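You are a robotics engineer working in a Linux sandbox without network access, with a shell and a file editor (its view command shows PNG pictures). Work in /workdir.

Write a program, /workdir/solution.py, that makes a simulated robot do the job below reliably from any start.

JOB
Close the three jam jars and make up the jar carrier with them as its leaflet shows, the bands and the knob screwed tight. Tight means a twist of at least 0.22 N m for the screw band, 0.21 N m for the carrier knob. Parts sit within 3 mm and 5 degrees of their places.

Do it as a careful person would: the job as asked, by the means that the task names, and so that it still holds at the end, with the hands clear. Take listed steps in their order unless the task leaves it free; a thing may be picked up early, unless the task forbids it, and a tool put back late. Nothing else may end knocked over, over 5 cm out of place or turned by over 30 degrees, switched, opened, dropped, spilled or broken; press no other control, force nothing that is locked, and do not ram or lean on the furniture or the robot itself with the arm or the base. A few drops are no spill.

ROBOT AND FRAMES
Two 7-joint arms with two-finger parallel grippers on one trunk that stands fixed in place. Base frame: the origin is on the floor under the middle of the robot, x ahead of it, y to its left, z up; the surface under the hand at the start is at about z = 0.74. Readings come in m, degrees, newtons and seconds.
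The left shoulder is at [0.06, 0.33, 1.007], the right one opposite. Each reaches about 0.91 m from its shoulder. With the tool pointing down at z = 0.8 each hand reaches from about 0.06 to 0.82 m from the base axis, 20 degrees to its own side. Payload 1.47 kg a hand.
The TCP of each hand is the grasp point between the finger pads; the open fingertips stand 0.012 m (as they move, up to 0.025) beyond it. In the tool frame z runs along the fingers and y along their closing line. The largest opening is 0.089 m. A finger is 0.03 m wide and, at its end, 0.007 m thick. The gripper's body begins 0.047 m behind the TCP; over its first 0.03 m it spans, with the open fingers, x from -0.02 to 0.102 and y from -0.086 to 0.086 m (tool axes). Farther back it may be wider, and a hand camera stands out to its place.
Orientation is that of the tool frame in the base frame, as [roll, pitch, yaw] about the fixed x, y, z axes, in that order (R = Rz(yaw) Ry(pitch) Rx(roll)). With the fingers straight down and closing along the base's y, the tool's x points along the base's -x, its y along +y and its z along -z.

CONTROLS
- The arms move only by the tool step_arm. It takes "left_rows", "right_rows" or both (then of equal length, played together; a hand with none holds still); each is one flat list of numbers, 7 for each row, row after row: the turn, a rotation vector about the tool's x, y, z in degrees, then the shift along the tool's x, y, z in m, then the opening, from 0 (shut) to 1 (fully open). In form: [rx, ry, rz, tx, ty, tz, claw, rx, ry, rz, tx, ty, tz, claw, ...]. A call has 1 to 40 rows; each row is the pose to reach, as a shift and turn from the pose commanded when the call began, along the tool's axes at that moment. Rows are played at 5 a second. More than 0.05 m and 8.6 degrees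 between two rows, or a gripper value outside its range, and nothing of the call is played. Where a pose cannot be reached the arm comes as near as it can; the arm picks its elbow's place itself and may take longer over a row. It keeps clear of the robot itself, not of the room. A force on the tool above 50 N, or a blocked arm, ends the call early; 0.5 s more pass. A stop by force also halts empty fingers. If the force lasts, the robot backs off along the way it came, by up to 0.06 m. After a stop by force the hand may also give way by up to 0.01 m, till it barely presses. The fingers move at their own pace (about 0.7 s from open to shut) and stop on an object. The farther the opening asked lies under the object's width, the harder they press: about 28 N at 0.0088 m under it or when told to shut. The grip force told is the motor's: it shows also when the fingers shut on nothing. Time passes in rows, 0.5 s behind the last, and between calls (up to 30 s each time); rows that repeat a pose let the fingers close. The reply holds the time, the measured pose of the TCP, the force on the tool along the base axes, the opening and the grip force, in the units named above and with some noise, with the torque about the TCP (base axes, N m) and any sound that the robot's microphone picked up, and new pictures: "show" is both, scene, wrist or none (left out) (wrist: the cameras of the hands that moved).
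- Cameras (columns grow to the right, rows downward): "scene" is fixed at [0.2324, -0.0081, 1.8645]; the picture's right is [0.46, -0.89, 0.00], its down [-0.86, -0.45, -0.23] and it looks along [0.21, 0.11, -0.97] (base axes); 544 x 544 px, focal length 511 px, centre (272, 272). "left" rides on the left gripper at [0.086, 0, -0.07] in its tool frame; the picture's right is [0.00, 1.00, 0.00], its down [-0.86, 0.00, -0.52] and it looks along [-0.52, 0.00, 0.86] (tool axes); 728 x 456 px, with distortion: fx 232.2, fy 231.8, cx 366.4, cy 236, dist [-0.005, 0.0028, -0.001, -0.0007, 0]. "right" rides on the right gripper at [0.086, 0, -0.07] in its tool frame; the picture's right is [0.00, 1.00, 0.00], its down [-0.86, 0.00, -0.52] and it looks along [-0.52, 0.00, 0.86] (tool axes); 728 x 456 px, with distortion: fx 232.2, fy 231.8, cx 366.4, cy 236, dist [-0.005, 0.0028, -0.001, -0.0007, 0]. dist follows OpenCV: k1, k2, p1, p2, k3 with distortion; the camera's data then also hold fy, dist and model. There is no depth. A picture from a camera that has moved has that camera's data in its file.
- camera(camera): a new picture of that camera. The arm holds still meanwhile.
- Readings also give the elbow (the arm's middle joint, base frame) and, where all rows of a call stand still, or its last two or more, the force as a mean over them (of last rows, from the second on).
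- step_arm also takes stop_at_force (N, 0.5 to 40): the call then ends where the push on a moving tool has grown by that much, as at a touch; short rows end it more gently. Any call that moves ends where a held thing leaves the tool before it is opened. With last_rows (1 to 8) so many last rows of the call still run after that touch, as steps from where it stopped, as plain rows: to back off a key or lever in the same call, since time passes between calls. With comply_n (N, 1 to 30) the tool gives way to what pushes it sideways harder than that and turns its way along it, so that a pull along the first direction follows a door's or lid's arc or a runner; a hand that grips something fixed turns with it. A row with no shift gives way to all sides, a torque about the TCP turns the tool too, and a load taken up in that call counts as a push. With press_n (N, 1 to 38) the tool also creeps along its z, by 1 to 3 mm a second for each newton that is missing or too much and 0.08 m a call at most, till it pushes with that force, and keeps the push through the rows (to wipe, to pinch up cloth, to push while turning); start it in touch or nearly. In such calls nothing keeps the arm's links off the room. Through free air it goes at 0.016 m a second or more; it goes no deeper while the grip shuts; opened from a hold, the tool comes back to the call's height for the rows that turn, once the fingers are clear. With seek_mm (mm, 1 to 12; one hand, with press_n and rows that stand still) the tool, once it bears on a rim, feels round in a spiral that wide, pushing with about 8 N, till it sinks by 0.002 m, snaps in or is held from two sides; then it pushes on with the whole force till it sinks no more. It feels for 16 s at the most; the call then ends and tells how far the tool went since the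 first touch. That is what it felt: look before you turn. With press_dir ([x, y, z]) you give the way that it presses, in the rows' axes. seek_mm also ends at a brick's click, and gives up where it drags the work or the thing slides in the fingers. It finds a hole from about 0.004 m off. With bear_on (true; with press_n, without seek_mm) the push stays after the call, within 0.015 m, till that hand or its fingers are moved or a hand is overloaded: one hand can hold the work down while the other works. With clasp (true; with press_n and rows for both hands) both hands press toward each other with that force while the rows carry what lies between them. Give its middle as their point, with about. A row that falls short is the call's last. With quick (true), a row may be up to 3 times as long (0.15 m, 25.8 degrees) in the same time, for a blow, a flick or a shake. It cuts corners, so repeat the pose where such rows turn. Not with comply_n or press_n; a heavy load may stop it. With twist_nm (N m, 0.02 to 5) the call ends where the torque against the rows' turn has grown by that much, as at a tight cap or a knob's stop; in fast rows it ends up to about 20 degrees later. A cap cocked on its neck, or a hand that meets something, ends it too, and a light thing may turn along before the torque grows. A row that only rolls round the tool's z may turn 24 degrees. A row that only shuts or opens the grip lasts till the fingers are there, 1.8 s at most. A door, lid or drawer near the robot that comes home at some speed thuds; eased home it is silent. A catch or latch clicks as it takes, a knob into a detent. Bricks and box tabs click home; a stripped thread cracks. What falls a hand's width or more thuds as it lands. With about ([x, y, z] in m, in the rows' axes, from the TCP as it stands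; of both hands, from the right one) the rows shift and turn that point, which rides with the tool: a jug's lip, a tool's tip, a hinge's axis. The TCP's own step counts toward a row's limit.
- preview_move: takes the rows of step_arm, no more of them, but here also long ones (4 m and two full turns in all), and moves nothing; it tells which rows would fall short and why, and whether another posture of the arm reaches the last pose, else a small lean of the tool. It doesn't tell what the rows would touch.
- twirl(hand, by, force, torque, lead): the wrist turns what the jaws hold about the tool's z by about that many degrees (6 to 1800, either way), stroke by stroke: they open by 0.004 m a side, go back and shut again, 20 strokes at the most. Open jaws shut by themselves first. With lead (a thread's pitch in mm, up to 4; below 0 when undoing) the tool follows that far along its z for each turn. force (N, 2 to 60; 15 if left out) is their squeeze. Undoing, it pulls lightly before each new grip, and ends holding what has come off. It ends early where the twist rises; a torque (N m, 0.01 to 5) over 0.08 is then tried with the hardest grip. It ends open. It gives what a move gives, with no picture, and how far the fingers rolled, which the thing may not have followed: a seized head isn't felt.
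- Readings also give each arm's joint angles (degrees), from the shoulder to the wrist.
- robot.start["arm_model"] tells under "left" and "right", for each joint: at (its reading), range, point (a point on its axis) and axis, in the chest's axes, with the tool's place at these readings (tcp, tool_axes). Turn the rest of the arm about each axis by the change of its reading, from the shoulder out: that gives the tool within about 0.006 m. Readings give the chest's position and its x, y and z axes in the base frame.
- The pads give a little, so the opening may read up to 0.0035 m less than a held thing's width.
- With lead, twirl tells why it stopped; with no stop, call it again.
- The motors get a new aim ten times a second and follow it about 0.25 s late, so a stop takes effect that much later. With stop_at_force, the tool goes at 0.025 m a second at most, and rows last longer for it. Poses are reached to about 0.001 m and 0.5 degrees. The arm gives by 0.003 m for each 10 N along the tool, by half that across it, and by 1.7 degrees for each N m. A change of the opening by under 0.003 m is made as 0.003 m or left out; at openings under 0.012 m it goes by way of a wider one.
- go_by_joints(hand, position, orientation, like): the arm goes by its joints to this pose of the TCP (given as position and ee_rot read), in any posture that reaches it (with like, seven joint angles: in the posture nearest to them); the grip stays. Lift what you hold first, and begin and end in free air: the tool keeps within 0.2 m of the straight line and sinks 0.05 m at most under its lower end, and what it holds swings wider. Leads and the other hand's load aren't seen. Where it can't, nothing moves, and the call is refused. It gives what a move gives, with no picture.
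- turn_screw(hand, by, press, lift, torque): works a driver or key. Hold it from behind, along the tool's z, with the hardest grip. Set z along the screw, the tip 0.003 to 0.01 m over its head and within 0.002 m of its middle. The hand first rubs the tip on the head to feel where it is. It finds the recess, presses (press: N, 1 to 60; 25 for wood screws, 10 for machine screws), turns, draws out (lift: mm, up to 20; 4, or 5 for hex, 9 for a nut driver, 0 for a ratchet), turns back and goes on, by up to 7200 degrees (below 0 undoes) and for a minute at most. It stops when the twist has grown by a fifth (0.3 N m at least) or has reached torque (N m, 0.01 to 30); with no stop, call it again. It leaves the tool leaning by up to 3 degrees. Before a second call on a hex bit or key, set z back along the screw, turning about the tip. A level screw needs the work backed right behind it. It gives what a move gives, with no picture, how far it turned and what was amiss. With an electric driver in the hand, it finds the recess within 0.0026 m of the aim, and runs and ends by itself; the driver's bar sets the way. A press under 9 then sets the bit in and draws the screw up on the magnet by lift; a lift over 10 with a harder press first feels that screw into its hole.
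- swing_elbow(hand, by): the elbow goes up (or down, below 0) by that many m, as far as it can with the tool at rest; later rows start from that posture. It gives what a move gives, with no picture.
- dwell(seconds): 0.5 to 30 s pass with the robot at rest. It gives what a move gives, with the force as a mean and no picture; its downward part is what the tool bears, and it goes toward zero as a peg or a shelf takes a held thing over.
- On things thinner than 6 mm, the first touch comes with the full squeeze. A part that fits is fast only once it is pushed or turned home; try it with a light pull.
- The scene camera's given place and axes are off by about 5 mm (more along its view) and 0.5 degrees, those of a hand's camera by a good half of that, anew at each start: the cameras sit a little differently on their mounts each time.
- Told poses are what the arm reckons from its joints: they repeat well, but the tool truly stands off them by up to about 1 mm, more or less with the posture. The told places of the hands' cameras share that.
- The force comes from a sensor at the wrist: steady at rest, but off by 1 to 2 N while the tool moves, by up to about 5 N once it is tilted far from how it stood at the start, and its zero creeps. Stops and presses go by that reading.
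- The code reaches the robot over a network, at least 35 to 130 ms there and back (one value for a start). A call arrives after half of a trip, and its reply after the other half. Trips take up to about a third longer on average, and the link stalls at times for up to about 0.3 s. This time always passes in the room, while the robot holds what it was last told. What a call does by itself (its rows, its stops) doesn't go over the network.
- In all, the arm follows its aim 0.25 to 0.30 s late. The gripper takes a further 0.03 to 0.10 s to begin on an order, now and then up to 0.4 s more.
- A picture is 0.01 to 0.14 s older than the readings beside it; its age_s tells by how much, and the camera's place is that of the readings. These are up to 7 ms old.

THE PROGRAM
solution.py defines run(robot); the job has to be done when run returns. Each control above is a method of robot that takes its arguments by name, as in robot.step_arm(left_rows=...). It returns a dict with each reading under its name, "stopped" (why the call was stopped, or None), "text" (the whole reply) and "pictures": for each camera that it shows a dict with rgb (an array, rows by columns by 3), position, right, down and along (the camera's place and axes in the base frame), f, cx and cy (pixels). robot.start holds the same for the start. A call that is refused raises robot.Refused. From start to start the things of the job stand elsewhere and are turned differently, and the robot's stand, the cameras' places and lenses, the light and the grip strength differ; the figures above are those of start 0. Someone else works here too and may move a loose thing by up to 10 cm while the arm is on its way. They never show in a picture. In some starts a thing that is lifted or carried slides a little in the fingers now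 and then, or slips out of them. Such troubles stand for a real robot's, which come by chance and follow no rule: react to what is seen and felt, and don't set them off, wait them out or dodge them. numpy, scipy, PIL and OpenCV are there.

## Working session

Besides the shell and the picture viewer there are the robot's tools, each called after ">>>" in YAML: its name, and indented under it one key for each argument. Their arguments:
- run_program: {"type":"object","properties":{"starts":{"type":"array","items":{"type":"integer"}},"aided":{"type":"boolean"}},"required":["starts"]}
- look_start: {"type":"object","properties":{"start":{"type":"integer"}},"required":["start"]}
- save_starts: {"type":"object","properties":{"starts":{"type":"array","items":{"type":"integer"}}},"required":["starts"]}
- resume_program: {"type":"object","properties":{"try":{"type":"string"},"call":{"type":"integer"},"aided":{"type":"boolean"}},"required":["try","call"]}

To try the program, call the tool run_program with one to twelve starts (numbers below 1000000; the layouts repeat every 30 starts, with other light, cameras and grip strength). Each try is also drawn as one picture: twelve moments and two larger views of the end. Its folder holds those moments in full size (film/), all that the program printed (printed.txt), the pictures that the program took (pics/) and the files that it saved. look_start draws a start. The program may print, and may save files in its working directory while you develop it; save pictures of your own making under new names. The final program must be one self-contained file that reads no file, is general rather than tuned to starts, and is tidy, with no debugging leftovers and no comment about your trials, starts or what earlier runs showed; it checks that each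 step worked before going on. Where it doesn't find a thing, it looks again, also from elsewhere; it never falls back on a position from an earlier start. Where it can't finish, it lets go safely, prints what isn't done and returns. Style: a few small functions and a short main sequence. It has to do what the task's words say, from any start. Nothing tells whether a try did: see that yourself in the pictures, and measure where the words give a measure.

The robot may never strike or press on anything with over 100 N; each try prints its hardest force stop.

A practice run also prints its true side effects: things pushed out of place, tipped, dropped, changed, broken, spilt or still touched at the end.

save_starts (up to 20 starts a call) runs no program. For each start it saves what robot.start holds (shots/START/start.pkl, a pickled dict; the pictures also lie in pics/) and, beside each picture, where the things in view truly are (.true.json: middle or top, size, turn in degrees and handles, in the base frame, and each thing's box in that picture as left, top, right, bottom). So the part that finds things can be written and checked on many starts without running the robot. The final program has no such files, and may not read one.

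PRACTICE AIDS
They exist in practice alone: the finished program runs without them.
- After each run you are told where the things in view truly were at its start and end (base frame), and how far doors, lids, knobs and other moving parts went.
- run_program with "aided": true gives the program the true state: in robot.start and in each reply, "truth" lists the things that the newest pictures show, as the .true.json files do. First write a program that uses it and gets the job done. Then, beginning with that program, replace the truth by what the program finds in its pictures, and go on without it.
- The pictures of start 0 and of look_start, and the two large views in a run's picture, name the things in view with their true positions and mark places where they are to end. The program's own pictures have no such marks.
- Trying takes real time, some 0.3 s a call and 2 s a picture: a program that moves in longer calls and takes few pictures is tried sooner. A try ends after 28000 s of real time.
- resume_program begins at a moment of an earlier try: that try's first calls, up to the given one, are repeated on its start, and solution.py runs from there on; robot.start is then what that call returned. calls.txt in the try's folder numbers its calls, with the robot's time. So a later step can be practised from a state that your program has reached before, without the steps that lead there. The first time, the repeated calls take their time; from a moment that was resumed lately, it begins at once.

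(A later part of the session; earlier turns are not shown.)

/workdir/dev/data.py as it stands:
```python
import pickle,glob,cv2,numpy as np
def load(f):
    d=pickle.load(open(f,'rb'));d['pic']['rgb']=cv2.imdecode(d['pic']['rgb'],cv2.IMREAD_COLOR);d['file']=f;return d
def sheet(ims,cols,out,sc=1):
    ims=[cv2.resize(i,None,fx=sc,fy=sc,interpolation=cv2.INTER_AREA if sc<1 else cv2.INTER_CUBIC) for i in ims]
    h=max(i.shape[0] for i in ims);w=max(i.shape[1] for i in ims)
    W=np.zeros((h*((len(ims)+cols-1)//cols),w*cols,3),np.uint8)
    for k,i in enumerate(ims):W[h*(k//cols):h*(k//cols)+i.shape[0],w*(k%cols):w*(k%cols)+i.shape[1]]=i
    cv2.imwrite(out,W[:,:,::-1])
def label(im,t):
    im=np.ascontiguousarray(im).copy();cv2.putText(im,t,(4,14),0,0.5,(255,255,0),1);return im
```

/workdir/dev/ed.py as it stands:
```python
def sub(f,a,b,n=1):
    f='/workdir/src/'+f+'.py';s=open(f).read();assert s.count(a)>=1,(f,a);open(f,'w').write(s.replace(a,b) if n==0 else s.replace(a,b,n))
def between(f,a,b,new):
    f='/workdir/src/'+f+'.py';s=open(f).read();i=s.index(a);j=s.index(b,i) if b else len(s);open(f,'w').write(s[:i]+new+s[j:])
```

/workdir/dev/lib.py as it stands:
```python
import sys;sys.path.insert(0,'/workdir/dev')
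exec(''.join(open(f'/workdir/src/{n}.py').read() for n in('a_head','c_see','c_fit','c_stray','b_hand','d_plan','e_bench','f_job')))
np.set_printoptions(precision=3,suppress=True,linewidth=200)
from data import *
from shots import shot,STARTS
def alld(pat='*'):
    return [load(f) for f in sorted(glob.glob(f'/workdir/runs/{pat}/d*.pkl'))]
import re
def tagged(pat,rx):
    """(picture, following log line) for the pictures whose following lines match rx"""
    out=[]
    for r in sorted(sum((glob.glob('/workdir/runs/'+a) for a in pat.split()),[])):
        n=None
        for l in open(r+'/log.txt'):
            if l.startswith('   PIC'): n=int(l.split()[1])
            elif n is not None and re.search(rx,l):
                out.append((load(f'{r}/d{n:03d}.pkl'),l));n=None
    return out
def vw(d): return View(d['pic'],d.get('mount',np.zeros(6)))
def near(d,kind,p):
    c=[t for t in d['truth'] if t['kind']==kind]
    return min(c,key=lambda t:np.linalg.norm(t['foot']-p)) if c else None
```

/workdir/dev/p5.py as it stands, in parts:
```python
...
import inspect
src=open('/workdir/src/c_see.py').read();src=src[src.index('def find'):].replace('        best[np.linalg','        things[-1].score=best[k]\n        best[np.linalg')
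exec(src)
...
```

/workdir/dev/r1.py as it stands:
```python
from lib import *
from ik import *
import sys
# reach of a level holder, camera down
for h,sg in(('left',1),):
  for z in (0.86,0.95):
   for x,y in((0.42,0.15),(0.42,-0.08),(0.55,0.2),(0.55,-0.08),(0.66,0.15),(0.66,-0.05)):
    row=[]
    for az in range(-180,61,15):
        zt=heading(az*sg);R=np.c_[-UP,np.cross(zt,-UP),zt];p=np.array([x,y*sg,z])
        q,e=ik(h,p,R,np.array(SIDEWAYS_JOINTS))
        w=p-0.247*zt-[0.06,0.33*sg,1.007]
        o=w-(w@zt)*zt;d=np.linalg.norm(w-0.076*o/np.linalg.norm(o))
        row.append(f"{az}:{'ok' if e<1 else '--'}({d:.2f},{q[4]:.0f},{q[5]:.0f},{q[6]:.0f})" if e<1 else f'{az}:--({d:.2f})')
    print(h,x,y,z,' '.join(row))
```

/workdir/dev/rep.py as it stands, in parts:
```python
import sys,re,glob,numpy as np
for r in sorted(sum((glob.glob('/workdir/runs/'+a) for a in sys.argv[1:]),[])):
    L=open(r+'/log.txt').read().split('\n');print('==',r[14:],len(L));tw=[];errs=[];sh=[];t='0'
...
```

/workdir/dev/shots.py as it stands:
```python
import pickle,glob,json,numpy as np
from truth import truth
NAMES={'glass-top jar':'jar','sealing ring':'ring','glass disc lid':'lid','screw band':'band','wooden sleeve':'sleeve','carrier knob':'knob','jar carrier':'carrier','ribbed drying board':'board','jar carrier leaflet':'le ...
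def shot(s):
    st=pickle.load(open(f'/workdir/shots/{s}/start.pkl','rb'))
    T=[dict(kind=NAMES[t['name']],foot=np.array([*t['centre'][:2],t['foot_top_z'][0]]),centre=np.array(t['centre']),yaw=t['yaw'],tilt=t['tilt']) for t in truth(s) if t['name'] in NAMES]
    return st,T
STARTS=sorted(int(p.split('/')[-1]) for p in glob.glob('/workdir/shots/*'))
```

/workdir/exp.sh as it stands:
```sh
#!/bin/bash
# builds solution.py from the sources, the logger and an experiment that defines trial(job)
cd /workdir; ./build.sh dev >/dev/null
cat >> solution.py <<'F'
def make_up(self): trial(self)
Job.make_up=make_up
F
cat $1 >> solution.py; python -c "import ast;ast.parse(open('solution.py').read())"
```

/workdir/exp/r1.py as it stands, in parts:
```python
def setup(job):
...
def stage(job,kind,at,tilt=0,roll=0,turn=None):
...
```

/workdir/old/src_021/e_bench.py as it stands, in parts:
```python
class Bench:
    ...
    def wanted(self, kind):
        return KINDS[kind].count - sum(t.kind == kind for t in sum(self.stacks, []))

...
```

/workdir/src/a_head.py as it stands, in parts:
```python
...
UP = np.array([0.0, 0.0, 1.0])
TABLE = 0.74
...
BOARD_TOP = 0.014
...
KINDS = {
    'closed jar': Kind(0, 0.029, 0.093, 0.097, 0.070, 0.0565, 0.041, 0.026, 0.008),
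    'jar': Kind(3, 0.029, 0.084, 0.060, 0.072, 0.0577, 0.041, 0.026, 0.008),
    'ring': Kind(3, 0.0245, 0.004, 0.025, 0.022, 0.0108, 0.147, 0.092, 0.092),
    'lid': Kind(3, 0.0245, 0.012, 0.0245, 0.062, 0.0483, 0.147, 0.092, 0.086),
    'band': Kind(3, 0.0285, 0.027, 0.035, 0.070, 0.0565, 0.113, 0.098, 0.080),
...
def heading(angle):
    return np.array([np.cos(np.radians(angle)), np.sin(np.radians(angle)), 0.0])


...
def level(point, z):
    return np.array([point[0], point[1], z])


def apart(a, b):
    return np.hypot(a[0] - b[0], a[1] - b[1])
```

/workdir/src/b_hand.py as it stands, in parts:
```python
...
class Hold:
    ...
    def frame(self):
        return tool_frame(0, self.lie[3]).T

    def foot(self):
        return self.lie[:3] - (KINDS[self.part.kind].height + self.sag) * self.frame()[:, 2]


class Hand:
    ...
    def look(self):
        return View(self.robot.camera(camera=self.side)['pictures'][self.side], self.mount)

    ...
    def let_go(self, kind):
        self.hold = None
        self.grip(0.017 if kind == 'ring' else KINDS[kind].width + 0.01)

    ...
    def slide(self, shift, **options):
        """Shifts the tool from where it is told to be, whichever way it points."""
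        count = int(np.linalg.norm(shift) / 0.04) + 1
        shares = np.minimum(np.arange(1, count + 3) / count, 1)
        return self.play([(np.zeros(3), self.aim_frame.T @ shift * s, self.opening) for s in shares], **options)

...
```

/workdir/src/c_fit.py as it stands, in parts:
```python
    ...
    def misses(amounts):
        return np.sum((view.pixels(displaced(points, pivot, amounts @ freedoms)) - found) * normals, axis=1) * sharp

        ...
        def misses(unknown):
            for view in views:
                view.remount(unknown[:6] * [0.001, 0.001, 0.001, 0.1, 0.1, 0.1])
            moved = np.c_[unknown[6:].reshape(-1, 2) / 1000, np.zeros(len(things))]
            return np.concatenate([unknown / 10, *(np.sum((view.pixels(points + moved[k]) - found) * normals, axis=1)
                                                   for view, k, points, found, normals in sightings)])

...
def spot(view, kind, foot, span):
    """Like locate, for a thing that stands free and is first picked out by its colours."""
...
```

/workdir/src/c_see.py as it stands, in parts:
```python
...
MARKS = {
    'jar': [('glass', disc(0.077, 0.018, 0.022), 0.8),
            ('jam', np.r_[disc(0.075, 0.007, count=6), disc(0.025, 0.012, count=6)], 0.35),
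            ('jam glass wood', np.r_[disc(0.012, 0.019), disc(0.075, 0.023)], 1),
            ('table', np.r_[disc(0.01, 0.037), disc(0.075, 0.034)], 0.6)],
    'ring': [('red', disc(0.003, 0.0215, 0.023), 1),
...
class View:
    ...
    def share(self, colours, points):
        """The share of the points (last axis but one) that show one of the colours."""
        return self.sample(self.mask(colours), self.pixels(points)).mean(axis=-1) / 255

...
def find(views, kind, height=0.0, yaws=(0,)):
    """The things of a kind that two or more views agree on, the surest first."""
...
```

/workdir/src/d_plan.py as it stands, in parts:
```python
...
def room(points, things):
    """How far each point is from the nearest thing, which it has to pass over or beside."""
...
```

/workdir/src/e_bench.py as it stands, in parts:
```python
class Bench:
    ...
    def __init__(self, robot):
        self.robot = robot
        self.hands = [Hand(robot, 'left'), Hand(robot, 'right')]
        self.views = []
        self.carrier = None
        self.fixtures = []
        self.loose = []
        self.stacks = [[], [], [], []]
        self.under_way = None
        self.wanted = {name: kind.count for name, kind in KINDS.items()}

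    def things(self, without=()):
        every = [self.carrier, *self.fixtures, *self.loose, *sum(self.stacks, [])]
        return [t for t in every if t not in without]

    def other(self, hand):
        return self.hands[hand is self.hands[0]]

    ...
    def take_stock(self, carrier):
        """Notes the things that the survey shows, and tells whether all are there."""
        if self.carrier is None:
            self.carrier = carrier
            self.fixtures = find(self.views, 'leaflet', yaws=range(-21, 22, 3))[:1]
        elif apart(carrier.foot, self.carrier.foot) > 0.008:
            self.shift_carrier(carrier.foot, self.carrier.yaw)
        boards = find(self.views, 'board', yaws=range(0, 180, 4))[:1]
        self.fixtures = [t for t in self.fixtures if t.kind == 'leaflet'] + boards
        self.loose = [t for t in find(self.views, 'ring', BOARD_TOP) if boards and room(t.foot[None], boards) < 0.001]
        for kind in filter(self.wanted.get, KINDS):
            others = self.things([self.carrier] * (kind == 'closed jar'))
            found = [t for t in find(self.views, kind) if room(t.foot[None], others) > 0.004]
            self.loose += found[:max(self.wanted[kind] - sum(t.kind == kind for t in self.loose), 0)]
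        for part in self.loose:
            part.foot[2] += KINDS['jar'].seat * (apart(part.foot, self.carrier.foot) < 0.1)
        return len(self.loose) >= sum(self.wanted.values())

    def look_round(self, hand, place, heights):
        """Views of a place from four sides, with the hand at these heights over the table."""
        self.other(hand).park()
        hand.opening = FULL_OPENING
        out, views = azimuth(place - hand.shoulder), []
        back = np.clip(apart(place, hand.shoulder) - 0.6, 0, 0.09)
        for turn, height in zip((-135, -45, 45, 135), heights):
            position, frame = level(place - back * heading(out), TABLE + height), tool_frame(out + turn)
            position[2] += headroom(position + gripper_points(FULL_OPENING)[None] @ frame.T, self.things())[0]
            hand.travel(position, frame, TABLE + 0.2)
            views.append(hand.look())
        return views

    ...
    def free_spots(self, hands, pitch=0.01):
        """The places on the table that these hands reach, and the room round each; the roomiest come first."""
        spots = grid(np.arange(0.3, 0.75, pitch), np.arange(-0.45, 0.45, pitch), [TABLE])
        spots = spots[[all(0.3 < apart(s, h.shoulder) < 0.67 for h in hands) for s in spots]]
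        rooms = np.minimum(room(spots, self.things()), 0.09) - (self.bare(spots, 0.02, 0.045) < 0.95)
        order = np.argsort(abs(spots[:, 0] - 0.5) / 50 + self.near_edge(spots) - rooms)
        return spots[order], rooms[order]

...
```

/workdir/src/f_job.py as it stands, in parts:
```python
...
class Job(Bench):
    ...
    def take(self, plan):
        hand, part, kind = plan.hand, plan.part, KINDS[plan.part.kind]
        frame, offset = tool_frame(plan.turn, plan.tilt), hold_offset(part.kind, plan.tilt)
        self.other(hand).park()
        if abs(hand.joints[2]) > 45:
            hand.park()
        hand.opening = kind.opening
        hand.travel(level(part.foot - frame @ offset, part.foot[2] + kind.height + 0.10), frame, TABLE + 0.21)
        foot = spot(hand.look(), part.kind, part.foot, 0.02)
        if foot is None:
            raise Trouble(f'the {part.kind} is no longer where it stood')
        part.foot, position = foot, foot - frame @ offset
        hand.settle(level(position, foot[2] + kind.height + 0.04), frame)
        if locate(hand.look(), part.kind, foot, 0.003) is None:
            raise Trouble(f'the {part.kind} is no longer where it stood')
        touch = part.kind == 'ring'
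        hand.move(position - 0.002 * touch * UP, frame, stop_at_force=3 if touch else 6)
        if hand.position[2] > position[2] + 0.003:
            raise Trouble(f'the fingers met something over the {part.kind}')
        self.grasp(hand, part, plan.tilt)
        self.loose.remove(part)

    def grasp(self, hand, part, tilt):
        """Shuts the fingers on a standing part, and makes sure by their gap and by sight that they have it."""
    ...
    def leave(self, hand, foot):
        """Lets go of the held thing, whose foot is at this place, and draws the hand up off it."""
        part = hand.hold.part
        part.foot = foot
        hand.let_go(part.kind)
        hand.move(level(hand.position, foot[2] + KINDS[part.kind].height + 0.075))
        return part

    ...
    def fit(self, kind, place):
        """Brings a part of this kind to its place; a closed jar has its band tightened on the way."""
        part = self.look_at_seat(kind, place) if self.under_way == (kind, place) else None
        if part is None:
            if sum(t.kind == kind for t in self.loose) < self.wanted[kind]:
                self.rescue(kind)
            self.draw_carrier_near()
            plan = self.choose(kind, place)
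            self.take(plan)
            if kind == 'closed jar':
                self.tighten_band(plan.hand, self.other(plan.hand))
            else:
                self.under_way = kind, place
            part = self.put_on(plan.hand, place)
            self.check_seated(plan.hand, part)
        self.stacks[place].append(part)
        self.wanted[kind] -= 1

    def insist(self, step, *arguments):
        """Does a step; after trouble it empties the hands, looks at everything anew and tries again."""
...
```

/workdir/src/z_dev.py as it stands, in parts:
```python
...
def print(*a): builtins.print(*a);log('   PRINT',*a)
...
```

View /workdir/t.png

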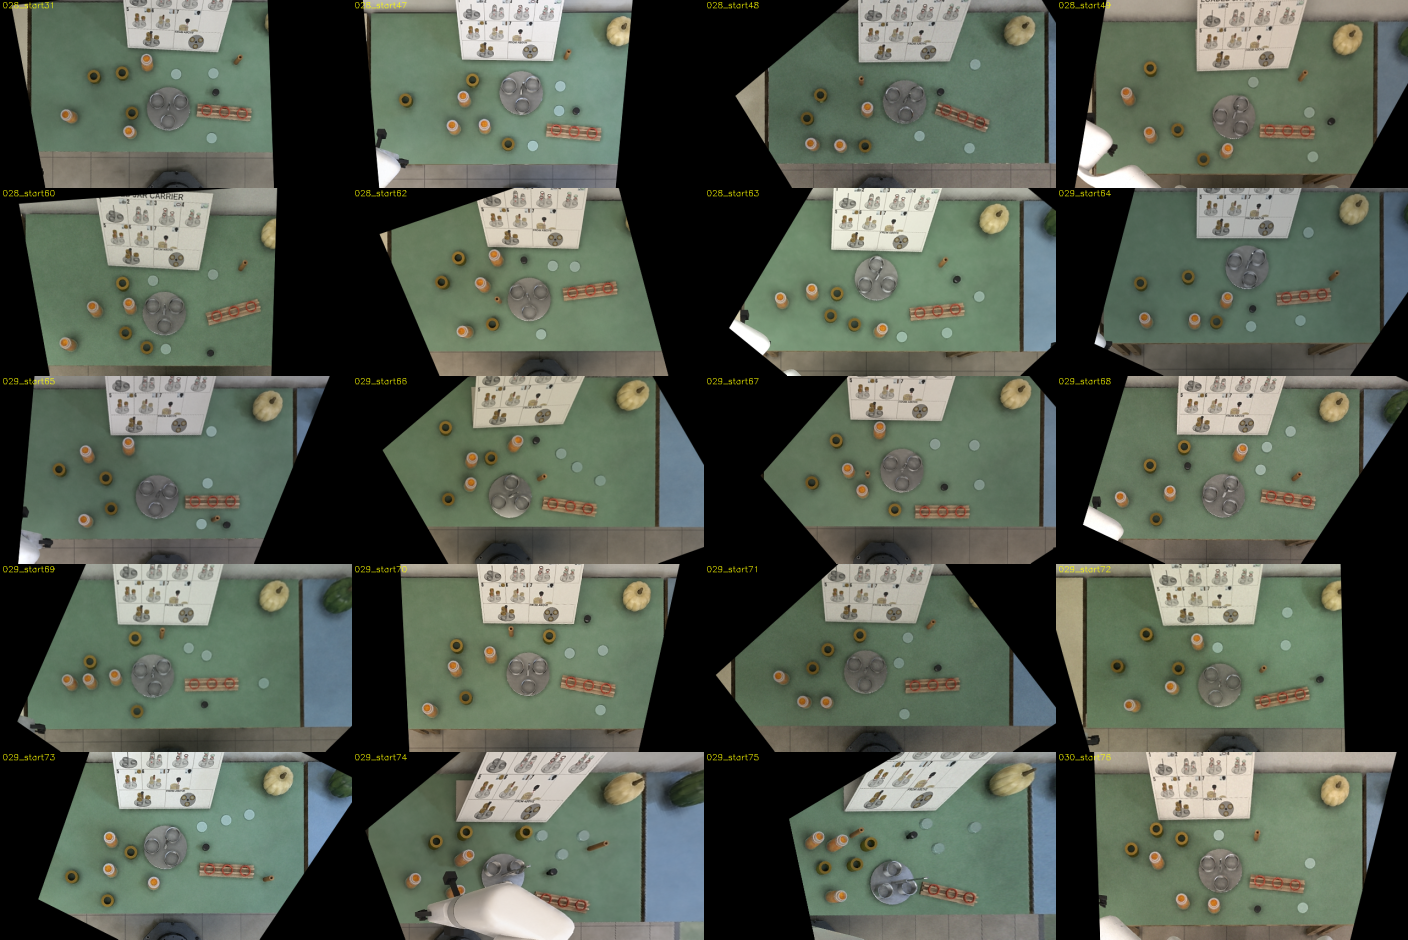

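>>> resume_program:
  try: "029_start66"
  call: 374
  aided: true

```text
start 66: the program ran to its end; ended at 1382 s after 225 calls; force stops 0; side effects: none; picture: runs/033_start66/film.png
truly, at the start (base frame, m): jar carrier middle [0.502, 0.133, 0.813], turned 88.0 degrees; glass-top jar middle [0.735, 0.117, 0.782], turned -122.0 degrees; sealing ring middle [0.465, -0.063, 0.756], turned -98.0 degrees; glass disc lid middle [0.637, -0.178, 0.746], turned -98.0 degrees; glass-top jar middle [0.551, 0.321, 0.782], turned 89.0 degrees; sealing ring middle [0.454, -0.144, 0.756], turned -98.0 degrees; glass disc lid middle [0.7, -0.104, 0.746], turned -102.0 degrees; glass-top jar middle [0.66, 0.315, 0.782], turned 138.0 degrees; sealing ring middle [0.443, -0.225, 0.756], turned -98.0 degrees; glass disc lid middle [0.575, -0.287, 0.746], turned 71.0 degrees; wooden sleeve middle [0.584, -0.005, 0.77], turned -138.0 degrees; screw band middle [0.674, 0.224, 0.753], turned 10.0 degrees; screw band middle [0.485, 0.42, 0.753], turned 148.0 degrees; screw band middle [0.813, 0.434, 0.753], turned 121.0 degrees; carrier knob middle [0.756, 0.017, 0.755], turned -77.0 degrees; ribbed drying board middle [0.454, -0.144, 0.747], turned -98.0 degrees
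truly, at the end (base frame, m): jar carrier middle [0.502, 0.133, 0.813], turned 88.0 degrees; glass-top jar middle [0.565, 0.13, 0.79], turned -103.0 degrees; sealing ring middle [0.475, 0.188, 0.824], turned 169.0 degrees; glass disc lid middle [0.637, -0.178, 0.746], turned -98.0 degrees; glass-top jar middle [0.468, 0.079, 0.79], turned -31.0 degrees; sealing ring middle [0.566, 0.13, 0.824], turned 73.0 degrees; glass disc lid middle [0.7, -0.104, 0.746], turned -102.0 degrees; glass-top jar middle [0.475, 0.188, 0.79], turned -112.0 degrees; sealing ring middle [0.571, 0.322, 0.765], turned 0.0 degrees; glass disc lid middle [0.575, -0.287, 0.746], turned 71.0 degrees; wooden sleeve middle [0.646, -0.123, 0.751], turned -20.0 degrees; screw band middle [0.674, 0.224, 0.753], turned 10.0 degrees; screw band middle [0.485, 0.42, 0.753], turned 148.0 degrees; screw band middle [0.813, 0.434, 0.753], turned 121.0 degrees; carrier knob middle [0.756, 0.017, 0.755], turned -77.0 degrees
setup {'closed jar': 0, 'jar': 0, 'ring': 1, 'lid': 3, 'band': 3, 'sleeve': 1, 'knob': 1}
rescued
DROP 0.072 0 0.147
found standing
DROP 0.062 15 0.147
NOT RESCUED
The carrier is made up; the bands and the knob are tight.
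```

```bash
cd /workdir && python dev/rep.py '033*' | cut -c1-230; n=$(grep -n "DROP 0.062" runs/033_start66/log.txt | cut -d: -f1); tail -n +$n runs/033_start66/log.txt | grep -v "survey" | cut -c1-190 | head -70; cd dev; cat > tr.py <<'E'
from lib import *
# when did things move, by the truth beside each picture
r=glob.glob('/workdir/runs/'+sys.argv[1].replace('_','_start'))[0];last=[]
for f in sorted(glob.glob(r+'/d*.pkl')):
    d=pickle.load(open(f,'rb'))
    for t in d['truth']:
        if t['kind'] in sys.argv[2:] and not any(np.linalg.norm(t['centre']-p)<0.003 for p in last):
            last.append(t['centre']);print(f[-7:-4],d['tag'],t['kind'],t['centre'],t['tilt'],t['yaw'])
E
python tr.py 033_66 sleeve ring
```

```text
== 033_start66 259
   955.9  PRINT setup {'closed jar': 0, 'jar': 0, 'ring': 1, 'lid': 3, 'band': 3, 'sleeve': 1, 'knob': 1}
   999.2  STRAY ring near [0.41 0.18 0.75] fit [0.4123 0.1792 0.7518] [-0.29 0.12 0.95] tilt 19 misfit 0.09 TRUE (([-1.7, 0.2, 2.8]), 17)
   999.2  GRIP left (([0.4258, 0.1627, 0.7761]), 220, 0, 0)
   1069.9  PRINT rescued
   1069.9  PRINT DROP 0.072 0 0.147
   1133.7  PRINT found standing
   1133.7  PRINT DROP 0.062 15 0.147
   1158.4  HOLD ring grasp<take 0.002 [-0.7 0.1 0.2 1.2] share 0.77 TRUE (([-0.7, 0.8, 0. ]), 180)
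   1284.2  STRAY ring near [0.58 0.02 0.778] fit [0.5841 0.0231 0.7634] [0.76 0.61 0.23] tilt 77 misfit 0.06 TRUE (([ 0.1, 2.1, -0.6]), 104)
   1284.2  GRIP left (([0.5755, 0.0261, 0.8007]), 300, 0, 0)
   1382.1  PRINT NOT RESCUED
   1382.1  PRINT The carrier is made up; the bands and the knob are tight.
   twists [] loc err p50/p95 [0.7 0.8]
   PRINT DROP 0.062 15 0.147
   PLAN ring [0.4825 0.0742 0.9   ] ('left', array([ 0.46 , -0.066,  0.754]), 0, np.int64(-6))
1148.7 l move<travel<take [0.4582, -0.0854, 0.95] [179.9, 0.0, -6.0] F [-1.3, -0.2, 0.0] T 0.01 w 0.0218 q 118 20 
1153.4 l move<travel<take [0.4589, -0.0845, 0.8584] [179.9, 0.0, -6.0] F [-1.4, -0.6, 0.1] T 0.01 w 0.0218 q 123 16 
   PIC 45 take<stage
   LOC ring spot<take<stage [ 0.4608 -0.0682  0.754 ] share 0.97 moved [-0.2 -0.2] ERR [ 0.8 -0.2 -0. ] 180
1154.9 l move<settle<take [0.4586, -0.0868, 0.7984] [179.9, 0.0, -6.0] F [-1.6, -0.3, -0.1] T 0.0 w 0.0218 q 128 14 
   PIC 46 take<stage
   LOC ring take<stage<trial [ 0.4607 -0.0682  0.754 ] share 0.77 moved [-0.1  0. ] ERR [ 0.7 -0.2 -0. ] 180
1157.0 l move<take<stage [0.4586, -0.0871, 0.7794] [179.9, 0.0, -5.9] F [-1.2, -0.3, 0.5] T 0.01 w 0.0218 q 130 13 stopped in row 2 (left hand): the force on the tool changed by as much as w
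1158.4 l grip<grasp<take [0.4585, -0.0872, 0.7795] [179.9, 0.0, -6.0] F [-1.6, -0.6, 0.6] T 0.01 w 0.0109 q 130 13 
   PIC 47 grasp<take
   HOLD ring grasp<take 0.002 [-0.7  0.1  0.2  1.2] share 0.77 TRUE (array([-0.7,  0.8,  0. ]), 180)
1167.5 l carry<stage<trial [0.4733, 0.058, 0.9129] [-180.0, 0.1, -30.2] F [-1.4, -0.4, 0.0] T 0.0 w 0.0109 q 111 -13 
1168.9 l grip<let_go<stage [0.4733, 0.0581, 0.9128] [-180.0, 0.1, -30.2] F [-1.5, -0.4, 0.1] T 0.0 w 0.0167 q 111 -13 
1170.1 l grip<stage<trial [0.4733, 0.0581, 0.9128] [-180.0, 0.1, -30.2] F [-1.4, -0.4, 0.1] T 0.0 w 0.0228 q 111 -13 
1171.5 l move<stage<trial [0.4734, 0.0581, 0.9627] [-180.0, 0.1, -30.2] F [-1.6, -0.3, 0.2] T 0.0 w 0.0228 q 106 -10 
   STOCK False [('carrier', [0.501, 0.133, 0.74], np.float64(117.33662923507536)), ('leaflet', [0.828, 0.098, 0.74], 3), ('board', [0.456, -0.146, 0.74], 84), ('lid', [0.7, -0.106, 0.74], 0)
   STOCK False [('carrier', [0.501, 0.133, 0.74], np.float64(117.33662923507536)), ('leaflet', [0.828, 0.098, 0.74], 3), ('board', [0.456, -0.146, 0.74], 84), ('lid', [0.636, -0.178, 0.74], 
1255.2 l move<travel<look_round [0.5757, 0.0229, 0.9399] [-179.9, 0.1, -165.9] F [-1.6, -0.3, 0.0] T 0.01 w 0.0887 q 30 -126 
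1258.7 l move<travel<look_round [0.5752, 0.0231, 0.878] [180.0, 0.1, -165.9] F [-1.3, -0.2, 0.1] T 0.01 w 0.0887 q 29 -124 
   PIC 62 look_round<rescue
1260.3 l move<travel<look_round [0.5749, 0.023, 0.94] [-179.9, 0.1, -165.9] F [-1.4, -0.2, 0.0] T 0.01 w 0.0887 q 31 -126 
1263.7 l move<travel<look_round [0.5761, 0.0227, 0.9399] [179.9, 0.0, -75.9] F [-1.6, -0.2, -0.1] T 0.01 w 0.0887 q 16 -40 
1267.2 l move<travel<look_round [0.5756, 0.0234, 0.8778] [179.9, 0.0, -75.9] F [-1.6, -0.3, 0.0] T 0.01 w 0.0887 q 16 -40 
   PIC 63 look_round<rescue
1268.8 l move<travel<look_round [0.5753, 0.0235, 0.9405] [179.9, 0.0, -75.9] F [-1.4, -0.1, 0.2] T 0.01 w 0.0887 q 16 -40 
1272.2 l move<travel<look_round [0.5753, 0.0233, 0.94] [179.9, 0.0, 14.4] F [-1.5, -0.4, 0.0] T 0.0 w 0.0887 q 3 46 
1275.7 l move<travel<look_round [0.5755, 0.023, 0.8779] [179.9, 0.0, 14.4] F [-1.4, -0.1, 0.2] T 0.01 w 0.0887 q 2 46 
   PIC 64 look_round<rescue
1277.2 l move<travel<look_round [0.5752, 0.0227, 0.9404] [179.9, 0.0, 14.3] F [-1.3, -0.2, 0.1] T 0.01 w 0.0887 q 3 46 
1280.6 l move<travel<look_round [0.5751, 0.0228, 0.9394] [-179.8, -0.1, 104.1] F [-1.4, -0.2, 0.1] T 0.0 w 0.0887 q -11 132 
1284.2 l move<travel<look_round [0.5755, 0.0231, 0.8781] [-179.8, -0.1, 104.1] F [-1.4, -0.4, 0.1] T 0.01 w 0.0887 q -10 131 
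   PIC 65 look_round<rescue
   STRAY ring near [0.58  0.02  0.778] fit [0.5841 0.0231 0.7634] [0.76 0.61 0.23] tilt 77 misfit 0.06 TRUE (array([ 0.1,  2.1, -0.6]), 104)
   GRIP left (array([0.5755, 0.0261, 0.8007]), 300, 0, 0)
1286.1 l move<travel<stand_up [0.5752, 0.0232, 0.9496] [-179.9, 0.0, 104.1] F [-1.4, -0.3, -0.1] T 0.01 w 0.0228 q -11 132 
1291.3 l move<travel<stand_up [0.5761, 0.0261, 0.95] [-179.8, 0.1, -59.8] F [-1.3, -0.1, 0.0] T 0.01 w 0.0228 q 14 -25 
1296.3 l move<travel<stand_up [0.5751, 0.0256, 0.8507] [-179.8, 0.1, -59.7] F [-1.6, 0.0, 0.1] T 0.01 w 0.0228 q 13 -24 
1297.6 l move<settle<stand_up [0.5754, 0.0262, 0.8409] [-179.8, 0.1, -59.7] F [-1.5, -0.1, -0.1] T 0.0 w 0.0228 q 13 -24 
1300.2 l move<stand_up<rescue [0.5753, 0.0256, 0.7996] [-179.9, 0.1, -60.2] F [-1.6, -0.2, 0.0] T 0.01 w 0.0228 q 12 -23 
1301.9 l grip<stand_up<rescue [0.5753, 0.0256, 0.7998] [-179.9, 0.1, -60.2] F [-1.5, -0.2, 0.4] T 0.01 w 0.0041 q 12 -23 
1311.2 l carry<stand_up<rescue [0.5798, 0.2745, 0.8354] [179.9, 0.1, -4.3] F [-1.3, -0.3, -0.2] T 0.0 w 0.0041 q -1 1 
1313.2 l carry<stand_up<rescue [0.564, 0.3222, 0.8351] [179.9, 0.0, 0.1] F [-1.5, 0.1, 0.0] T 0.01 w 0.0041 q -3 0 
1321.2 l carry<set_down<stand_up [0.5639, 0.3222, 0.8362] [179.9, 0.0, 0.1] F [-1.4, -0.1, -0.1] T 0.01 w 0.0041 q -3 0 
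1323.7 l move<set_down<stand_up [0.5639, 0.322, 0.7999] [179.9, 0.0, 0.1] F [-1.4, 0.1, 0.3] T 0.01 w 0.0041 q -3 0 stopped in row 2 (left hand): the force on the tool changed by as much as 
1325.1 l grip<let_go<leave [0.5639, 0.322, 0.7999] [179.9, 0.0, 0.1] F [-1.2, 0.0, -0.1] T 0.01 w 0.0167 q -3 0 
1326.3 l move<leave<set_down [0.5637, 0.3225, 0.8186] [179.9, 0.0, 0.1] F [-1.2, -0.2, 0.0] T 0.01 w 0.0167 q -3 0 
   STOCK False [('carrier', [0.501, 0.133, 0.74], np.float64(117.33662923507536)), ('leaflet', [0.828, 0.098, 0.74], 3), ('board', [0.456, -0.146, 0.74], 84), ('lid', [0.576, -0.286, 0.74], 
   STOCK False [('carrier', [0.501, 0.133, 0.74], np.float64(117.33662923507536)), ('leaflet', [0.828, 0.098, 0.74], 3), ('board', [0.456, -0.146, 0.74], 84), ('lid', [0.576, -0.286, 0.74], 
   PRINT NOT RESCUED
   PRINT The carrier is made up; the bands and the knob are tight.
000 setup<trial ring [0.475 0.188 0.824] 0 169.0
000 setup<trial ring [0.566 0.13  0.824] 180 73.0
000 setup<trial ring [0.414 0.179 0.749] 17 92.0
000 setup<trial sleeve [ 0.584 -0.005  0.77 ] 0 -138.0
028 survey<rescue ring [0.57  0.335 0.742] 0 -125.0
038 survey<stage ring [ 0.46  -0.068  0.756] 180 -110.0
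048 survey<stage ring [0.584 0.021 0.764] 104 -39.0
066 survey<rescue ring [0.571 0.322 0.765] 90 0.0
066 survey<rescue sleeve [ 0.646 -0.123  0.751] 90 -20.0
```

```bash
cd /workdir && grep STOCK runs/033_start66/log.txt | awk '{print $2, (index($0,"sleeve")?"sleeve":"-")}'; PYTHONPATH=dev python - <<'E'
from ed import *
between('e_bench',"        self.loose = [t for t in find(self.views, 'ring', BOARD_TOP)","        for part in self.loose:\n            part.foot[2]","""        unmoved = [t for t in self.loose if still_shows(self.views, t)]
        self.loose = [t for t in find(self.views, 'ring', BOARD_TOP) if boards and room(t.foot[None], boards) < 0.001]
        for kind in filter(self.wanted.get, KINDS):
            for part in find(self.views, kind) + [t for t in unmoved if t.kind == kind]:
                others = self.things([self.carrier] * (kind == 'closed jar'))
                if self.missing(kind) and room(part.foot[None], others) > 0.004:
                    self.loose.append(part)
""")
between('e_bench',"        for part in self.loose:\n            part.foot[2]","    def look_round","""        for part in self.loose:
            if apart(part.foot, self.carrier.foot) < 0.1:
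                part.foot = level(part.foot, TABLE + KINDS['jar'].seat)
        return not any(map(self.missing, KINDS))

""")
sub('e_bench',"""    def other(self, hand):""","""    def missing(self, kind):
        return sum(t.kind == kind for t in self.loose) < self.wanted[kind]

    def other(self, hand):""")
sub('f_job',"if sum(t.kind == kind for t in self.loose) < self.wanted[kind]:","if self.missing(kind):")
open('src/c_see.py','a').write('''

def still_shows(views, thing):
    colours, points, _ = MARKS[thing.kind][0]
    return sum(view.share(colours, thing.foot + points) > 0.7 for view in views) > 1
''')
sub('f_job','''        part = hand.hold.part
        part.foot = foot
        hand.let_go(part.kind)
''','''        part, on_edge = hand.hold.part, hand.width < 0.007
        part.foot = foot
        hand.let_go(part.kind)
        if on_edge:
            hand.slide(0.03 * hand.frame[:, 1])
''')
E
cat exp/setup.py > exp/r1.py; cat >> exp/r1.py <<'E'
def trial(job):
    setup(job)
    job.insist(again,job,'sleeve')
    job.insist(again,job,'ring')
    c=job.carrier;k=[len(s) for s in job.stacks].index(1);a=c.yaw+120*k
    for r,da,z in ((0.10,60,0.12),(0.08,60,0.12),(0.055,60,0.12)):
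        print('DROP',r,da,z)
        if not stage(job,'ring',c.foot+r*heading(a+da)+z*UP): break
E
./exp.sh exp/r1.py; tail -1 runs/033_start66/calls.txt
```

```text
False sleeve
False sleeve
True sleeve
True sleeve
False sleeve
False sleeve
False -
False sleeve
599 1382.2 s camera
```

>>> resume_program:
  try: "033_start66"
  call: 599
  aided: true

```text
start 66: the program ran to its end; ended at 2079 s after 298 calls; force stops 0; side effects: none; picture: runs/034_start66/film.png
truly, at the start (base frame, m): jar carrier middle [0.502, 0.133, 0.813], turned 88.0 degrees; glass-top jar middle [0.735, 0.117, 0.782], turned -122.0 degrees; sealing ring middle [0.465, -0.063, 0.756], turned -98.0 degrees; glass disc lid middle [0.637, -0.178, 0.746], turned -98.0 degrees; glass-top jar middle [0.551, 0.321, 0.782], turned 89.0 degrees; sealing ring middle [0.454, -0.144, 0.756], turned -98.0 degrees; glass disc lid middle [0.7, -0.104, 0.746], turned -102.0 degrees; glass-top jar middle [0.66, 0.315, 0.782], turned 138.0 degrees; sealing ring middle [0.443, -0.225, 0.756], turned -98.0 degrees; glass disc lid middle [0.575, -0.287, 0.746], turned 71.0 degrees; wooden sleeve middle [0.584, -0.005, 0.77], turned -138.0 degrees; screw band middle [0.674, 0.224, 0.753], turned 10.0 degrees; screw band middle [0.485, 0.42, 0.753], turned 148.0 degrees; screw band middle [0.813, 0.434, 0.753], turned 121.0 degrees; carrier knob middle [0.756, 0.017, 0.755], turned -77.0 degrees; ribbed drying board middle [0.454, -0.144, 0.747], turned -98.0 degrees
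truly, at the end (base frame, m): jar carrier middle [0.502, 0.133, 0.813], turned 88.0 degrees; glass-top jar middle [0.565, 0.13, 0.79], turned -103.0 degrees; sealing ring middle [0.475, 0.188, 0.824], turned 169.0 degrees; glass disc lid middle [0.637, -0.178, 0.746], turned -98.0 degrees; glass-top jar middle [0.468, 0.079, 0.79], turned -31.0 degrees; sealing ring middle [0.566, 0.13, 0.824], turned 73.0 degrees; glass disc lid middle [0.7, -0.104, 0.746], turned -102.0 degrees; glass-top jar middle [0.475, 0.188, 0.79], turned -112.0 degrees; sealing ring middle [0.569, 0.326, 0.742], turned 44.0 degrees; glass disc lid middle [0.575, -0.287, 0.746], turned 71.0 degrees; wooden sleeve middle [0.584, -0.005, 0.77], turned -138.0 degrees; screw band middle [0.674, 0.224, 0.753], turned 10.0 degrees; screw band middle [0.485, 0.42, 0.753], turned 148.0 degrees; screw band middle [0.813, 0.434, 0.753], turned 121.0 degrees; carrier knob middle [0.756, 0.017, 0.755], turned -77.0 degrees
setup {'closed jar': 0, 'jar': 0, 'ring': 1, 'lid': 3, 'band': 3, 'sleeve': 1, 'knob': 1}
found standing
found standing
DROP 0.1 60 0.12
rescued
DROP 0.08 60 0.12
rescued
DROP 0.055 60 0.12
rescued
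The carrier is made up; the bands and the knob are tight.
```

```bash
cd /workdir && python dev/rep.py '034*' | cut -c1-230; grep -A9 GRIP runs/034_start66/log.txt | grep "grip<stand\|move<stand" | cut -c1-200; PYTHONPATH=dev python - <<'E'
from ed import *
between('e_bench',"        unmoved = [t for t","        for part in self.loose:\n            if apart","""        found = [t for t in find(self.views, 'ring', BOARD_TOP) if boards and room(t.foot[None], boards) < 0.001]
        found += [t for kind in KINDS if self.wanted[kind] for t in find(self.views, kind)]
        found += [t for t in self.loose if still_shows(self.views, t)]
        self.loose = []
        for part in found:
            others = self.things([self.carrier] if part.kind == 'closed jar' else boards * int(part.foot[2] > TABLE))
            doubtful = sum(apart(part.foot, miss) < 0.02 for miss in self.misses) > 1
            if self.missing(part.kind) and room(part.foot[None], others) > 0.004 and not doubtful:
                self.loose.append(part)
""")
sub('e_bench',"        self.under_way = None\n","        self.misses = []\n        self.under_way = None\n")
sub('f_job',"""        foot = spot(hand.look(), part.kind, part.foot, 0.02)
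""","""        self.misses.append(part.foot)
        foot = spot(hand.look(), part.kind, part.foot, 0.02)
""")
sub('f_job',"""        self.loose.remove(part)
""","""        self.loose.remove(part)
        self.misses.clear()
""")
E
cat exp/setup.py > exp/r1.py; cat >> exp/r1.py <<'E'
def trial(job):
    setup(job)
    for kind,z,tilt in (('sleeve',0.03,50),('knob',0.05,60),('band',0.05,70),('jar',0.03,60)):
        print('DROP',kind)
        at=job.free_spots(job.hands)[0][0]
        stage(job,kind,at+z*UP,tilt)
E
./exp.sh exp/r1.py
```

```text
== 034_start66 343
   1451.2  PRINT setup {'closed jar': 0, 'jar': 0, 'ring': 1, 'lid': 3, 'band': 3, 'sleeve': 1, 'knob': 1}
   1451.2  PRINT found standing
   1451.2  PRINT found standing
   1451.2  PRINT DROP 0.1 60 0.12
   1470.1  HOLD ring grasp<take 0.002 [-3.5 0.6 2.3 0.9] share 0.49 TRUE (([ 0.6, 0.4, -5. ]), 11)
   1592.5  STRAY ring near [0.54 0.04 0.75] fit [0.5373 0.0394 0.7476] [ 0.13 -0.18 0.97] tilt 13 misfit 0.00 TRUE (([-0.7, -0.6, -1.4]), 17)
   1592.5  GRIP left (([0.5299, 0.0598, 0.7735]), 20, 0, 0)
   1657.5  PRINT rescued
   1657.5  PRINT DROP 0.08 60 0.12
   1806.1  STRAY ring near [0.53 0.05 0.75] fit [0.532 0.0509 0.7516] [-0.01 0.01 1. ] tilt 1 misfit 0.00 TRUE (([1. , 0.9, 1.6]), 0)
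   1806.1  GRIP left (([0.5431, 0.0317, 0.773 ]), 30, 0, 0)
   1871.6  PRINT rescued
   1871.6  PRINT DROP 0.055 60 0.12
   1904.7 l grip<let_go<stage [0.5169, 0.0682, 0.8858] [-179.9, -0.1, -29 ...  w 0.0167 q 38 10 heard: thud
   2009.8  STRAY ring near [0.54 0.07 0.75] fit [0.5395 0.0683 0.749 ] [0. 0. 1.] tilt 0 misfit 0.00 TRUE (([-0.5, 0.3, -1. ]), 0)
   2009.8  GRIP left (([0.5252, 0.0513, 0.772 ]), 320, 0, 0)
   2078.6  PRINT rescued
   2078.6  PRINT The carrier is made up; the bands and the knob are tight.
   twists [] loc err p50/p95 [0.9 1.9]
1608.2 l move<stand_up<rescue [0.5295, 0.0595, 0.7731] [-179.9, -0.1, 19.9] F [-1.0, 0.2, 0.2] T 0.01 w 0.0218 q 4 52 stopped in row 4 (left hand): the force on the tool changed by as much as was aske
1609.8 l grip<stand_up<rescue [0.5295, 0.0595, 0.7731] [-179.9, -0.1, 19.9] F [-1.1, 0.2, 0.0] T 0.01 w 0.0112 q 4 52 
1822.1 l move<stand_up<rescue [0.5437, 0.0315, 0.7731] [-180.0, 0.0, 30.0] F [-1.3, -0.5, 2.0] T 0.01 w 0.0218 q 6 65 
1823.5 l grip<stand_up<rescue [0.5439, 0.0316, 0.7728] [180.0, -0.1, 30.0] F [-1.0, 0.1, 1.7] T 0.0 w 0.0109 q 6 65 
2027.2 l move<stand_up<rescue [0.5255, 0.051, 0.7731] [180.0, 0.0, -40.0] F [-1.6, -0.5, 0.2] T 0.02 w 0.0218 q 11 -3 stopped in row 4 (left hand): the force on the tool changed by as much as was aske
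2028.7 l grip<stand_up<rescue [0.5254, 0.051, 0.7731] [180.0, 0.0, -40.0] F [-1.5, -0.6, -0.2] T 0.01 w 0.0109 q 11 -3 
```

>>> run_program:
  starts: [95,100]
  aided: true

```text
start 95: the program ran to its end; ended at 467 s after 207 calls; force stops 0; side effects: none; picture: runs/035_start95/film.png
truly, at the start (base frame, m): jar carrier middle [0.505, 0.135, 0.813], turned -98.0 degrees; glass-top jar middle [0.725, 0.266, 0.782], turned 17.0 degrees; sealing ring middle [0.48, -0.038, 0.756], turned -90.0 degrees; glass disc lid middle [0.805, -0.117, 0.746], turned -179.0 degrees; glass-top jar middle [0.39, 0.462, 0.782], turned 73.0 degrees; sealing ring middle [0.48, -0.12, 0.756], turned -90.0 degrees; glass disc lid middle [0.566, -0.098, 0.746], turned -111.0 degrees; glass-top jar middle [0.69, 0.453, 0.782], turned -167.0 degrees; sealing ring middle [0.48, -0.202, 0.756], turned -90.0 degrees; glass disc lid middle [0.377, -0.07, 0.746], turned -93.0 degrees; wooden sleeve middle [0.398, -0.127, 0.77], turned -67.0 degrees; screw band middle [0.448, 0.347, 0.753], turned -24.0 degrees; screw band middle [0.587, 0.371, 0.753], turned -112.0 degrees; screw band middle [0.627, 0.585, 0.753], turned 15.0 degrees; carrier knob middle [0.371, -0.182, 0.755], turned -145.0 degrees; ribbed drying board middle [0.48, -0.12, 0.747], turned -90.0 degrees
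truly, at the end (base frame, m): 
setup {'closed jar': 0, 'jar': 3, 'ring': 3, 'lid': 3, 'band': 3, 'sleeve': 1, 'knob': 1}
DROP sleeve
found standing
DROP knob
found standing
DROP band
Not finished: row 1 steps farther than a row can; nothing moved

start 100: the program crashed; ended at 77 s after 36 calls; force stops 0; side effects: none; picture: runs/035_start100/film.png
truly, at the start (base frame, m): jar carrier middle [0.561, 0.032, 0.813], turned -89.0 degrees; glass-top jar middle [0.575, 0.363, 0.782], turned 45.0 degrees; sealing ring middle [0.521, -0.165, 0.756], turned -100.0 degrees; glass disc lid middle [0.657, -0.16, 0.746], turned -98.0 degrees; glass-top jar middle [0.638, 0.202, 0.782], turned -68.0 degrees; sealing ring middle [0.506, -0.245, 0.756], turned -100.0 degrees; glass disc lid middle [0.395, -0.302, 0.746], turned 52.0 degrees; glass-top jar middle [0.389, 0.476, 0.782], turned -138.0 degrees; sealing ring middle [0.492, -0.326, 0.756], turned -100.0 degrees; glass disc lid middle [0.67, -0.314, 0.746], turned 102.0 degrees; wooden sleeve middle [0.747, 0.109, 0.77], turned 62.0 degrees; screw band middle [0.729, -0.065, 0.753], turned -178.0 degrees; screw band middle [0.449, 0.318, 0.753], turned 8.0 degrees; screw band middle [0.685, 0.358, 0.753], turned 126.0 degrees; carrier knob middle [0.809, -0.24, 0.755], turned -171.0 degrees; ribbed drying board middle [0.506, -0.245, 0.747], turned -100.0 degrees
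truly, at the end (base frame, m): jar carrier middle [0.561, 0.032, 0.813], turned -89.0 degrees; glass-top jar middle [0.575, 0.363, 0.782], turned 45.0 degrees; sealing ring middle [0.521, -0.165, 0.756], turned -100.0 degrees; glass disc lid middle [0.657, -0.16, 0.746], turned -98.0 degrees; glass-top jar middle [0.638, 0.202, 0.782], turned -68.0 degrees; sealing ring middle [0.506, -0.245, 0.756], turned -100.0 degrees; glass disc lid middle [0.395, -0.302, 0.746], turned 52.0 degrees; glass-top jar middle [0.389, 0.476, 0.782], turned -138.0 degrees; sealing ring middle [0.492, -0.326, 0.756], turned -100.0 degrees; glass disc lid middle [0.67, -0.314, 0.746], turned 102.0 degrees; wooden sleeve middle [0.747, 0.109, 0.77], turned 62.0 degrees; screw band middle [0.729, -0.065, 0.753], turned -178.0 degrees; screw band middle [0.449, 0.318, 0.753], turned 8.0 degrees; screw band middle [0.685, 0.358, 0.753], turned 126.0 degrees; carrier knob middle [0.809, -0.24, 0.755], turned -171.0 degrees; ribbed drying board middle [0.506, -0.245, 0.747], turned -100.0 degrees
setup {'closed jar': 0, 'jar': 3, 'ring': 3, 'lid': 3, 'band': 3, 'sleeve': 1, 'knob': 1}
DROP sleeve
Traceback (most recent call last):
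  File "solution.py", line 1403, in run
    try: _run(Spy(robot))
         ~~~~^^^^^^^^^^^^
  File "solution.py", line 1317, in run
    job.make_up()
    ~~~~~~~~~~~^^
  File "solution.py", line 1406, in make_up
    def make_up(self): trial(self)
                       ~~~~~^^^^^^
  File "solution.py", line 1446, in trial
    stage(job,kind,at+z*UP,tilt)
    ~~~~~^^^^^^^^^^^^^^^^^^^^^^^
  File "solution.py", line 1432, in stage
    job.take(plan);h=plan.hand
    ~~~~~~~~^^^^^^
  File "solution.py", line 970, in take
    hand, part, kind = plan.hand, plan.part, KINDS[plan.part.kind]
                       ^^^^^^^^^
AttributeError: 'NoneType' object has no attribute 'hand'
```

```bash
cd /workdir && python dev/rep.py '035_start95' | cut -c1-230; tail -22 runs/035_start95/log.txt | cut -c1-330; cd dev; python tr.py 035_95 sleeve knob band
```

```text
== 035_start95 245
   72.6  PRINT setup {'closed jar': 0, 'jar': 3, 'ring': 3, 'lid': 3, 'band': 3, 'sleeve': 1, 'knob': 1}
   72.6  PRINT DROP sleeve
   133.2  PRINT found standing
   133.2  PRINT DROP knob
   197.0  PRINT found standing
   197.0  PRINT DROP band
   348.9  STRAY band near [0.37 0.03 0.75] fit [0.3724 0.035 0.7533] [-0.08 -0.01 -1. ] tilt 175 misfit 0.19 TRUE (([ 0.4, -1. , 0.3]), 180)
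   348.9  GRIP left None
   348.9  GRIP right None
   382.6  STRAY band near [0.43 0.03 0.806] fit [0.39 0.033 0.7763] [-0.68 0.01 -0.74] tilt 137 misfit 0.35 TRUE (([18. , -3. , 23.3]), 180)
   382.6  GRIP left None
   382.6  GRIP right None
   412.4  STRAY band near [ 0.4 -0.03 0.834] fit [0.3683 0.0097 0.7615] [ 0.15 0.97 -0.17] tilt 100 misfit 0.40 TRUE (([ -3.7, -26.3, 8.5]), 180)
   412.4  GRIP right (([0.3688, 0.0127, 0.7667]), 80, -30, np.float64(69.90446518769316))
   445.8  PRINT Not finished: row 1 steps farther than a row can; nothing moved
   twists [] loc err p50/p95 [0.4 1.2]
407.7 r move<travel<look_round [0.3999, -0.0297, 0.9395] [-179.9, 0.1, 86.5] F [-0.5, -0.3, -0.5] T 0.01 w 0.0884 q 82 -56 
411.1 r move<travel<look_round [0.3999, -0.0293, 0.9396] [-180.0, 0.0, 176.3] F [-0.3, -0.3, -0.5] T 0.01 w 0.0884 q 68 -138 
412.4 r move<travel<look_round [0.3996, -0.0297, 0.9339] [-180.0, 0.0, 176.3] F [-0.3, -0.3, -0.6] T 0.01 w 0.0884 q 68 -137 
   PIC 65 look_round<rescue
   STRAY band near [ 0.4   -0.03   0.834] fit [0.3683 0.0097 0.7615] [ 0.15  0.97 -0.17] tilt 100 misfit 0.40 TRUE (array([ -3.7, -26.3,   8.5]), 180)
   GRIP right (array([0.3688, 0.0127, 0.7667]), 80, -30, np.float64(69.90446518769316))
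414.0 r move<travel<stand_up [0.3993, -0.0303, 0.9502] [179.9, 0.2, 176.4] F [-0.2, 0.0, -0.1] T 0.01 w 0.0705 q 67 -140 
418.3 r move<travel<stand_up [0.3688, 0.0123, 0.9503] [-180.0, 30.0, 80.1] F [-0.5, -0.6, -0.4] T 0.05 w 0.0705 q 48 -11 
424.6 r move<travel<stand_up [0.3689, 0.0124, 0.8165] [-179.9, 30.0, 80.1] F [-0.2, -0.3, -0.3] T 0.03 w 0.0705 q 44 -4 
425.9 r move<settle<stand_up [0.3692, 0.0129, 0.8069] [-179.9, 30.0, 80.1] F [-0.5, -0.2, -0.4] T 0.05 w 0.0705 q 43 -4 
428.5 r move<stand_up<rescue [0.3692, 0.0126, 0.7654] [-179.9, 30.0, 80.1] F [-0.5, -0.2, -0.4] T 0.06 w 0.0705 q 41 -2 
429.9 r grip<stand_up<rescue [0.369, 0.0128, 0.767] [-180.0, 29.9, 80.1] F [-1.3, -1.2, 3.6] T 0.06 w 0.054 q 41 -2 
439.5 r carry<stand_up<rescue [0.5211, -0.3491, 0.8295] [180.0, 29.7, 5.3] F [-0.3, -0.1, -0.6] T 0.03 w 0.0532 q 26 4 
441.1 r carry<stand_up<rescue [0.4997, -0.3602, 0.8294] [-179.7, 29.9, 0.3] F [-0.4, -0.1, -0.5] T 0.03 w 0.0532 q 26 6 
445.8 r carry<set_down<stand_up [0.4414, -0.3605, 0.8108] [16.7, -82.6, 163.0] F [0.2, -0.8, -0.7] T 0.02 w 0.0532 q 30 -74 right hand out of reach, approached as far as the arm can: row 17 (row 17: the arm would meet the robot's body; short by 0.004 m and 2.0 degrees)
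   PRINT Not finished: row 1 steps farther than a row can; nothing moved
454.7 r carry<set_down<empty_hands [0.4948, -0.3596, 0.8103] [179.7, -69.7, 0.4] F [-0.1, -0.8, -0.6] T 0.04 w 0.0532 q 58 -79 
457.6 r move<set_down<empty_hands [0.495, -0.3593, 0.7634] [179.7, -69.7, 0.4] F [-0.4, -0.6, -0.6] T 0.01 w 0.0532 q 50 -80 stopped in row 2 (right hand): the force on the tool changed by as much as was asked; the commanded pose now lies on the row's line, as far along as the tool got STOP=row's line, as far along as the tool g
459.0 r grip<let_go<leave [0.495, -0.3593, 0.7634] [179.7, -69.7, 0.4] F [-0.2, -0.8, -0.5] T 0.04 w 0.0668 q 50 -80 
460.4 r move<leave<set_down [0.4938, -0.3589, 0.842] [179.7, -69.7, 0.4] F [0.3, -1.0, -0.8] T 0.05 w 0.0668 q 66 -80 
463.2 r move<park<<module> [0.4932, -0.3592, 1.0002] [179.7, -69.9, 0.3] F [0.0, -1.0, -0.8] T 0.06 w 0.0668 q 39 21 
466.6 r swing_to<park<<module> [0.2797, -0.5796, 1.0502] [179.8, -0.1, -0.2] F [-0.2, -0.5, -0.2] T 0.02 w 0.0668 q 0 -48 
000 setup<trial sleeve [ 0.398 -0.127  0.77 ] 0 -67.0
000 setup<trial band [0.448 0.347 0.753] 0 -24.0
000 setup<trial band [0.587 0.371 0.753] 0 -112.0
000 setup<trial band [0.627 0.585 0.753] 0 15.0
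000 setup<trial knob [ 0.371 -0.182  0.755] 0 -145.0
020 survey<stage sleeve [ 0.625 -0.009  0.751] 90 -60.0
030 survey<stage knob [0.329 0.268 0.755] 180 -110.0
040 survey<stage band [0.372 0.036 0.753] 180 173.0
```

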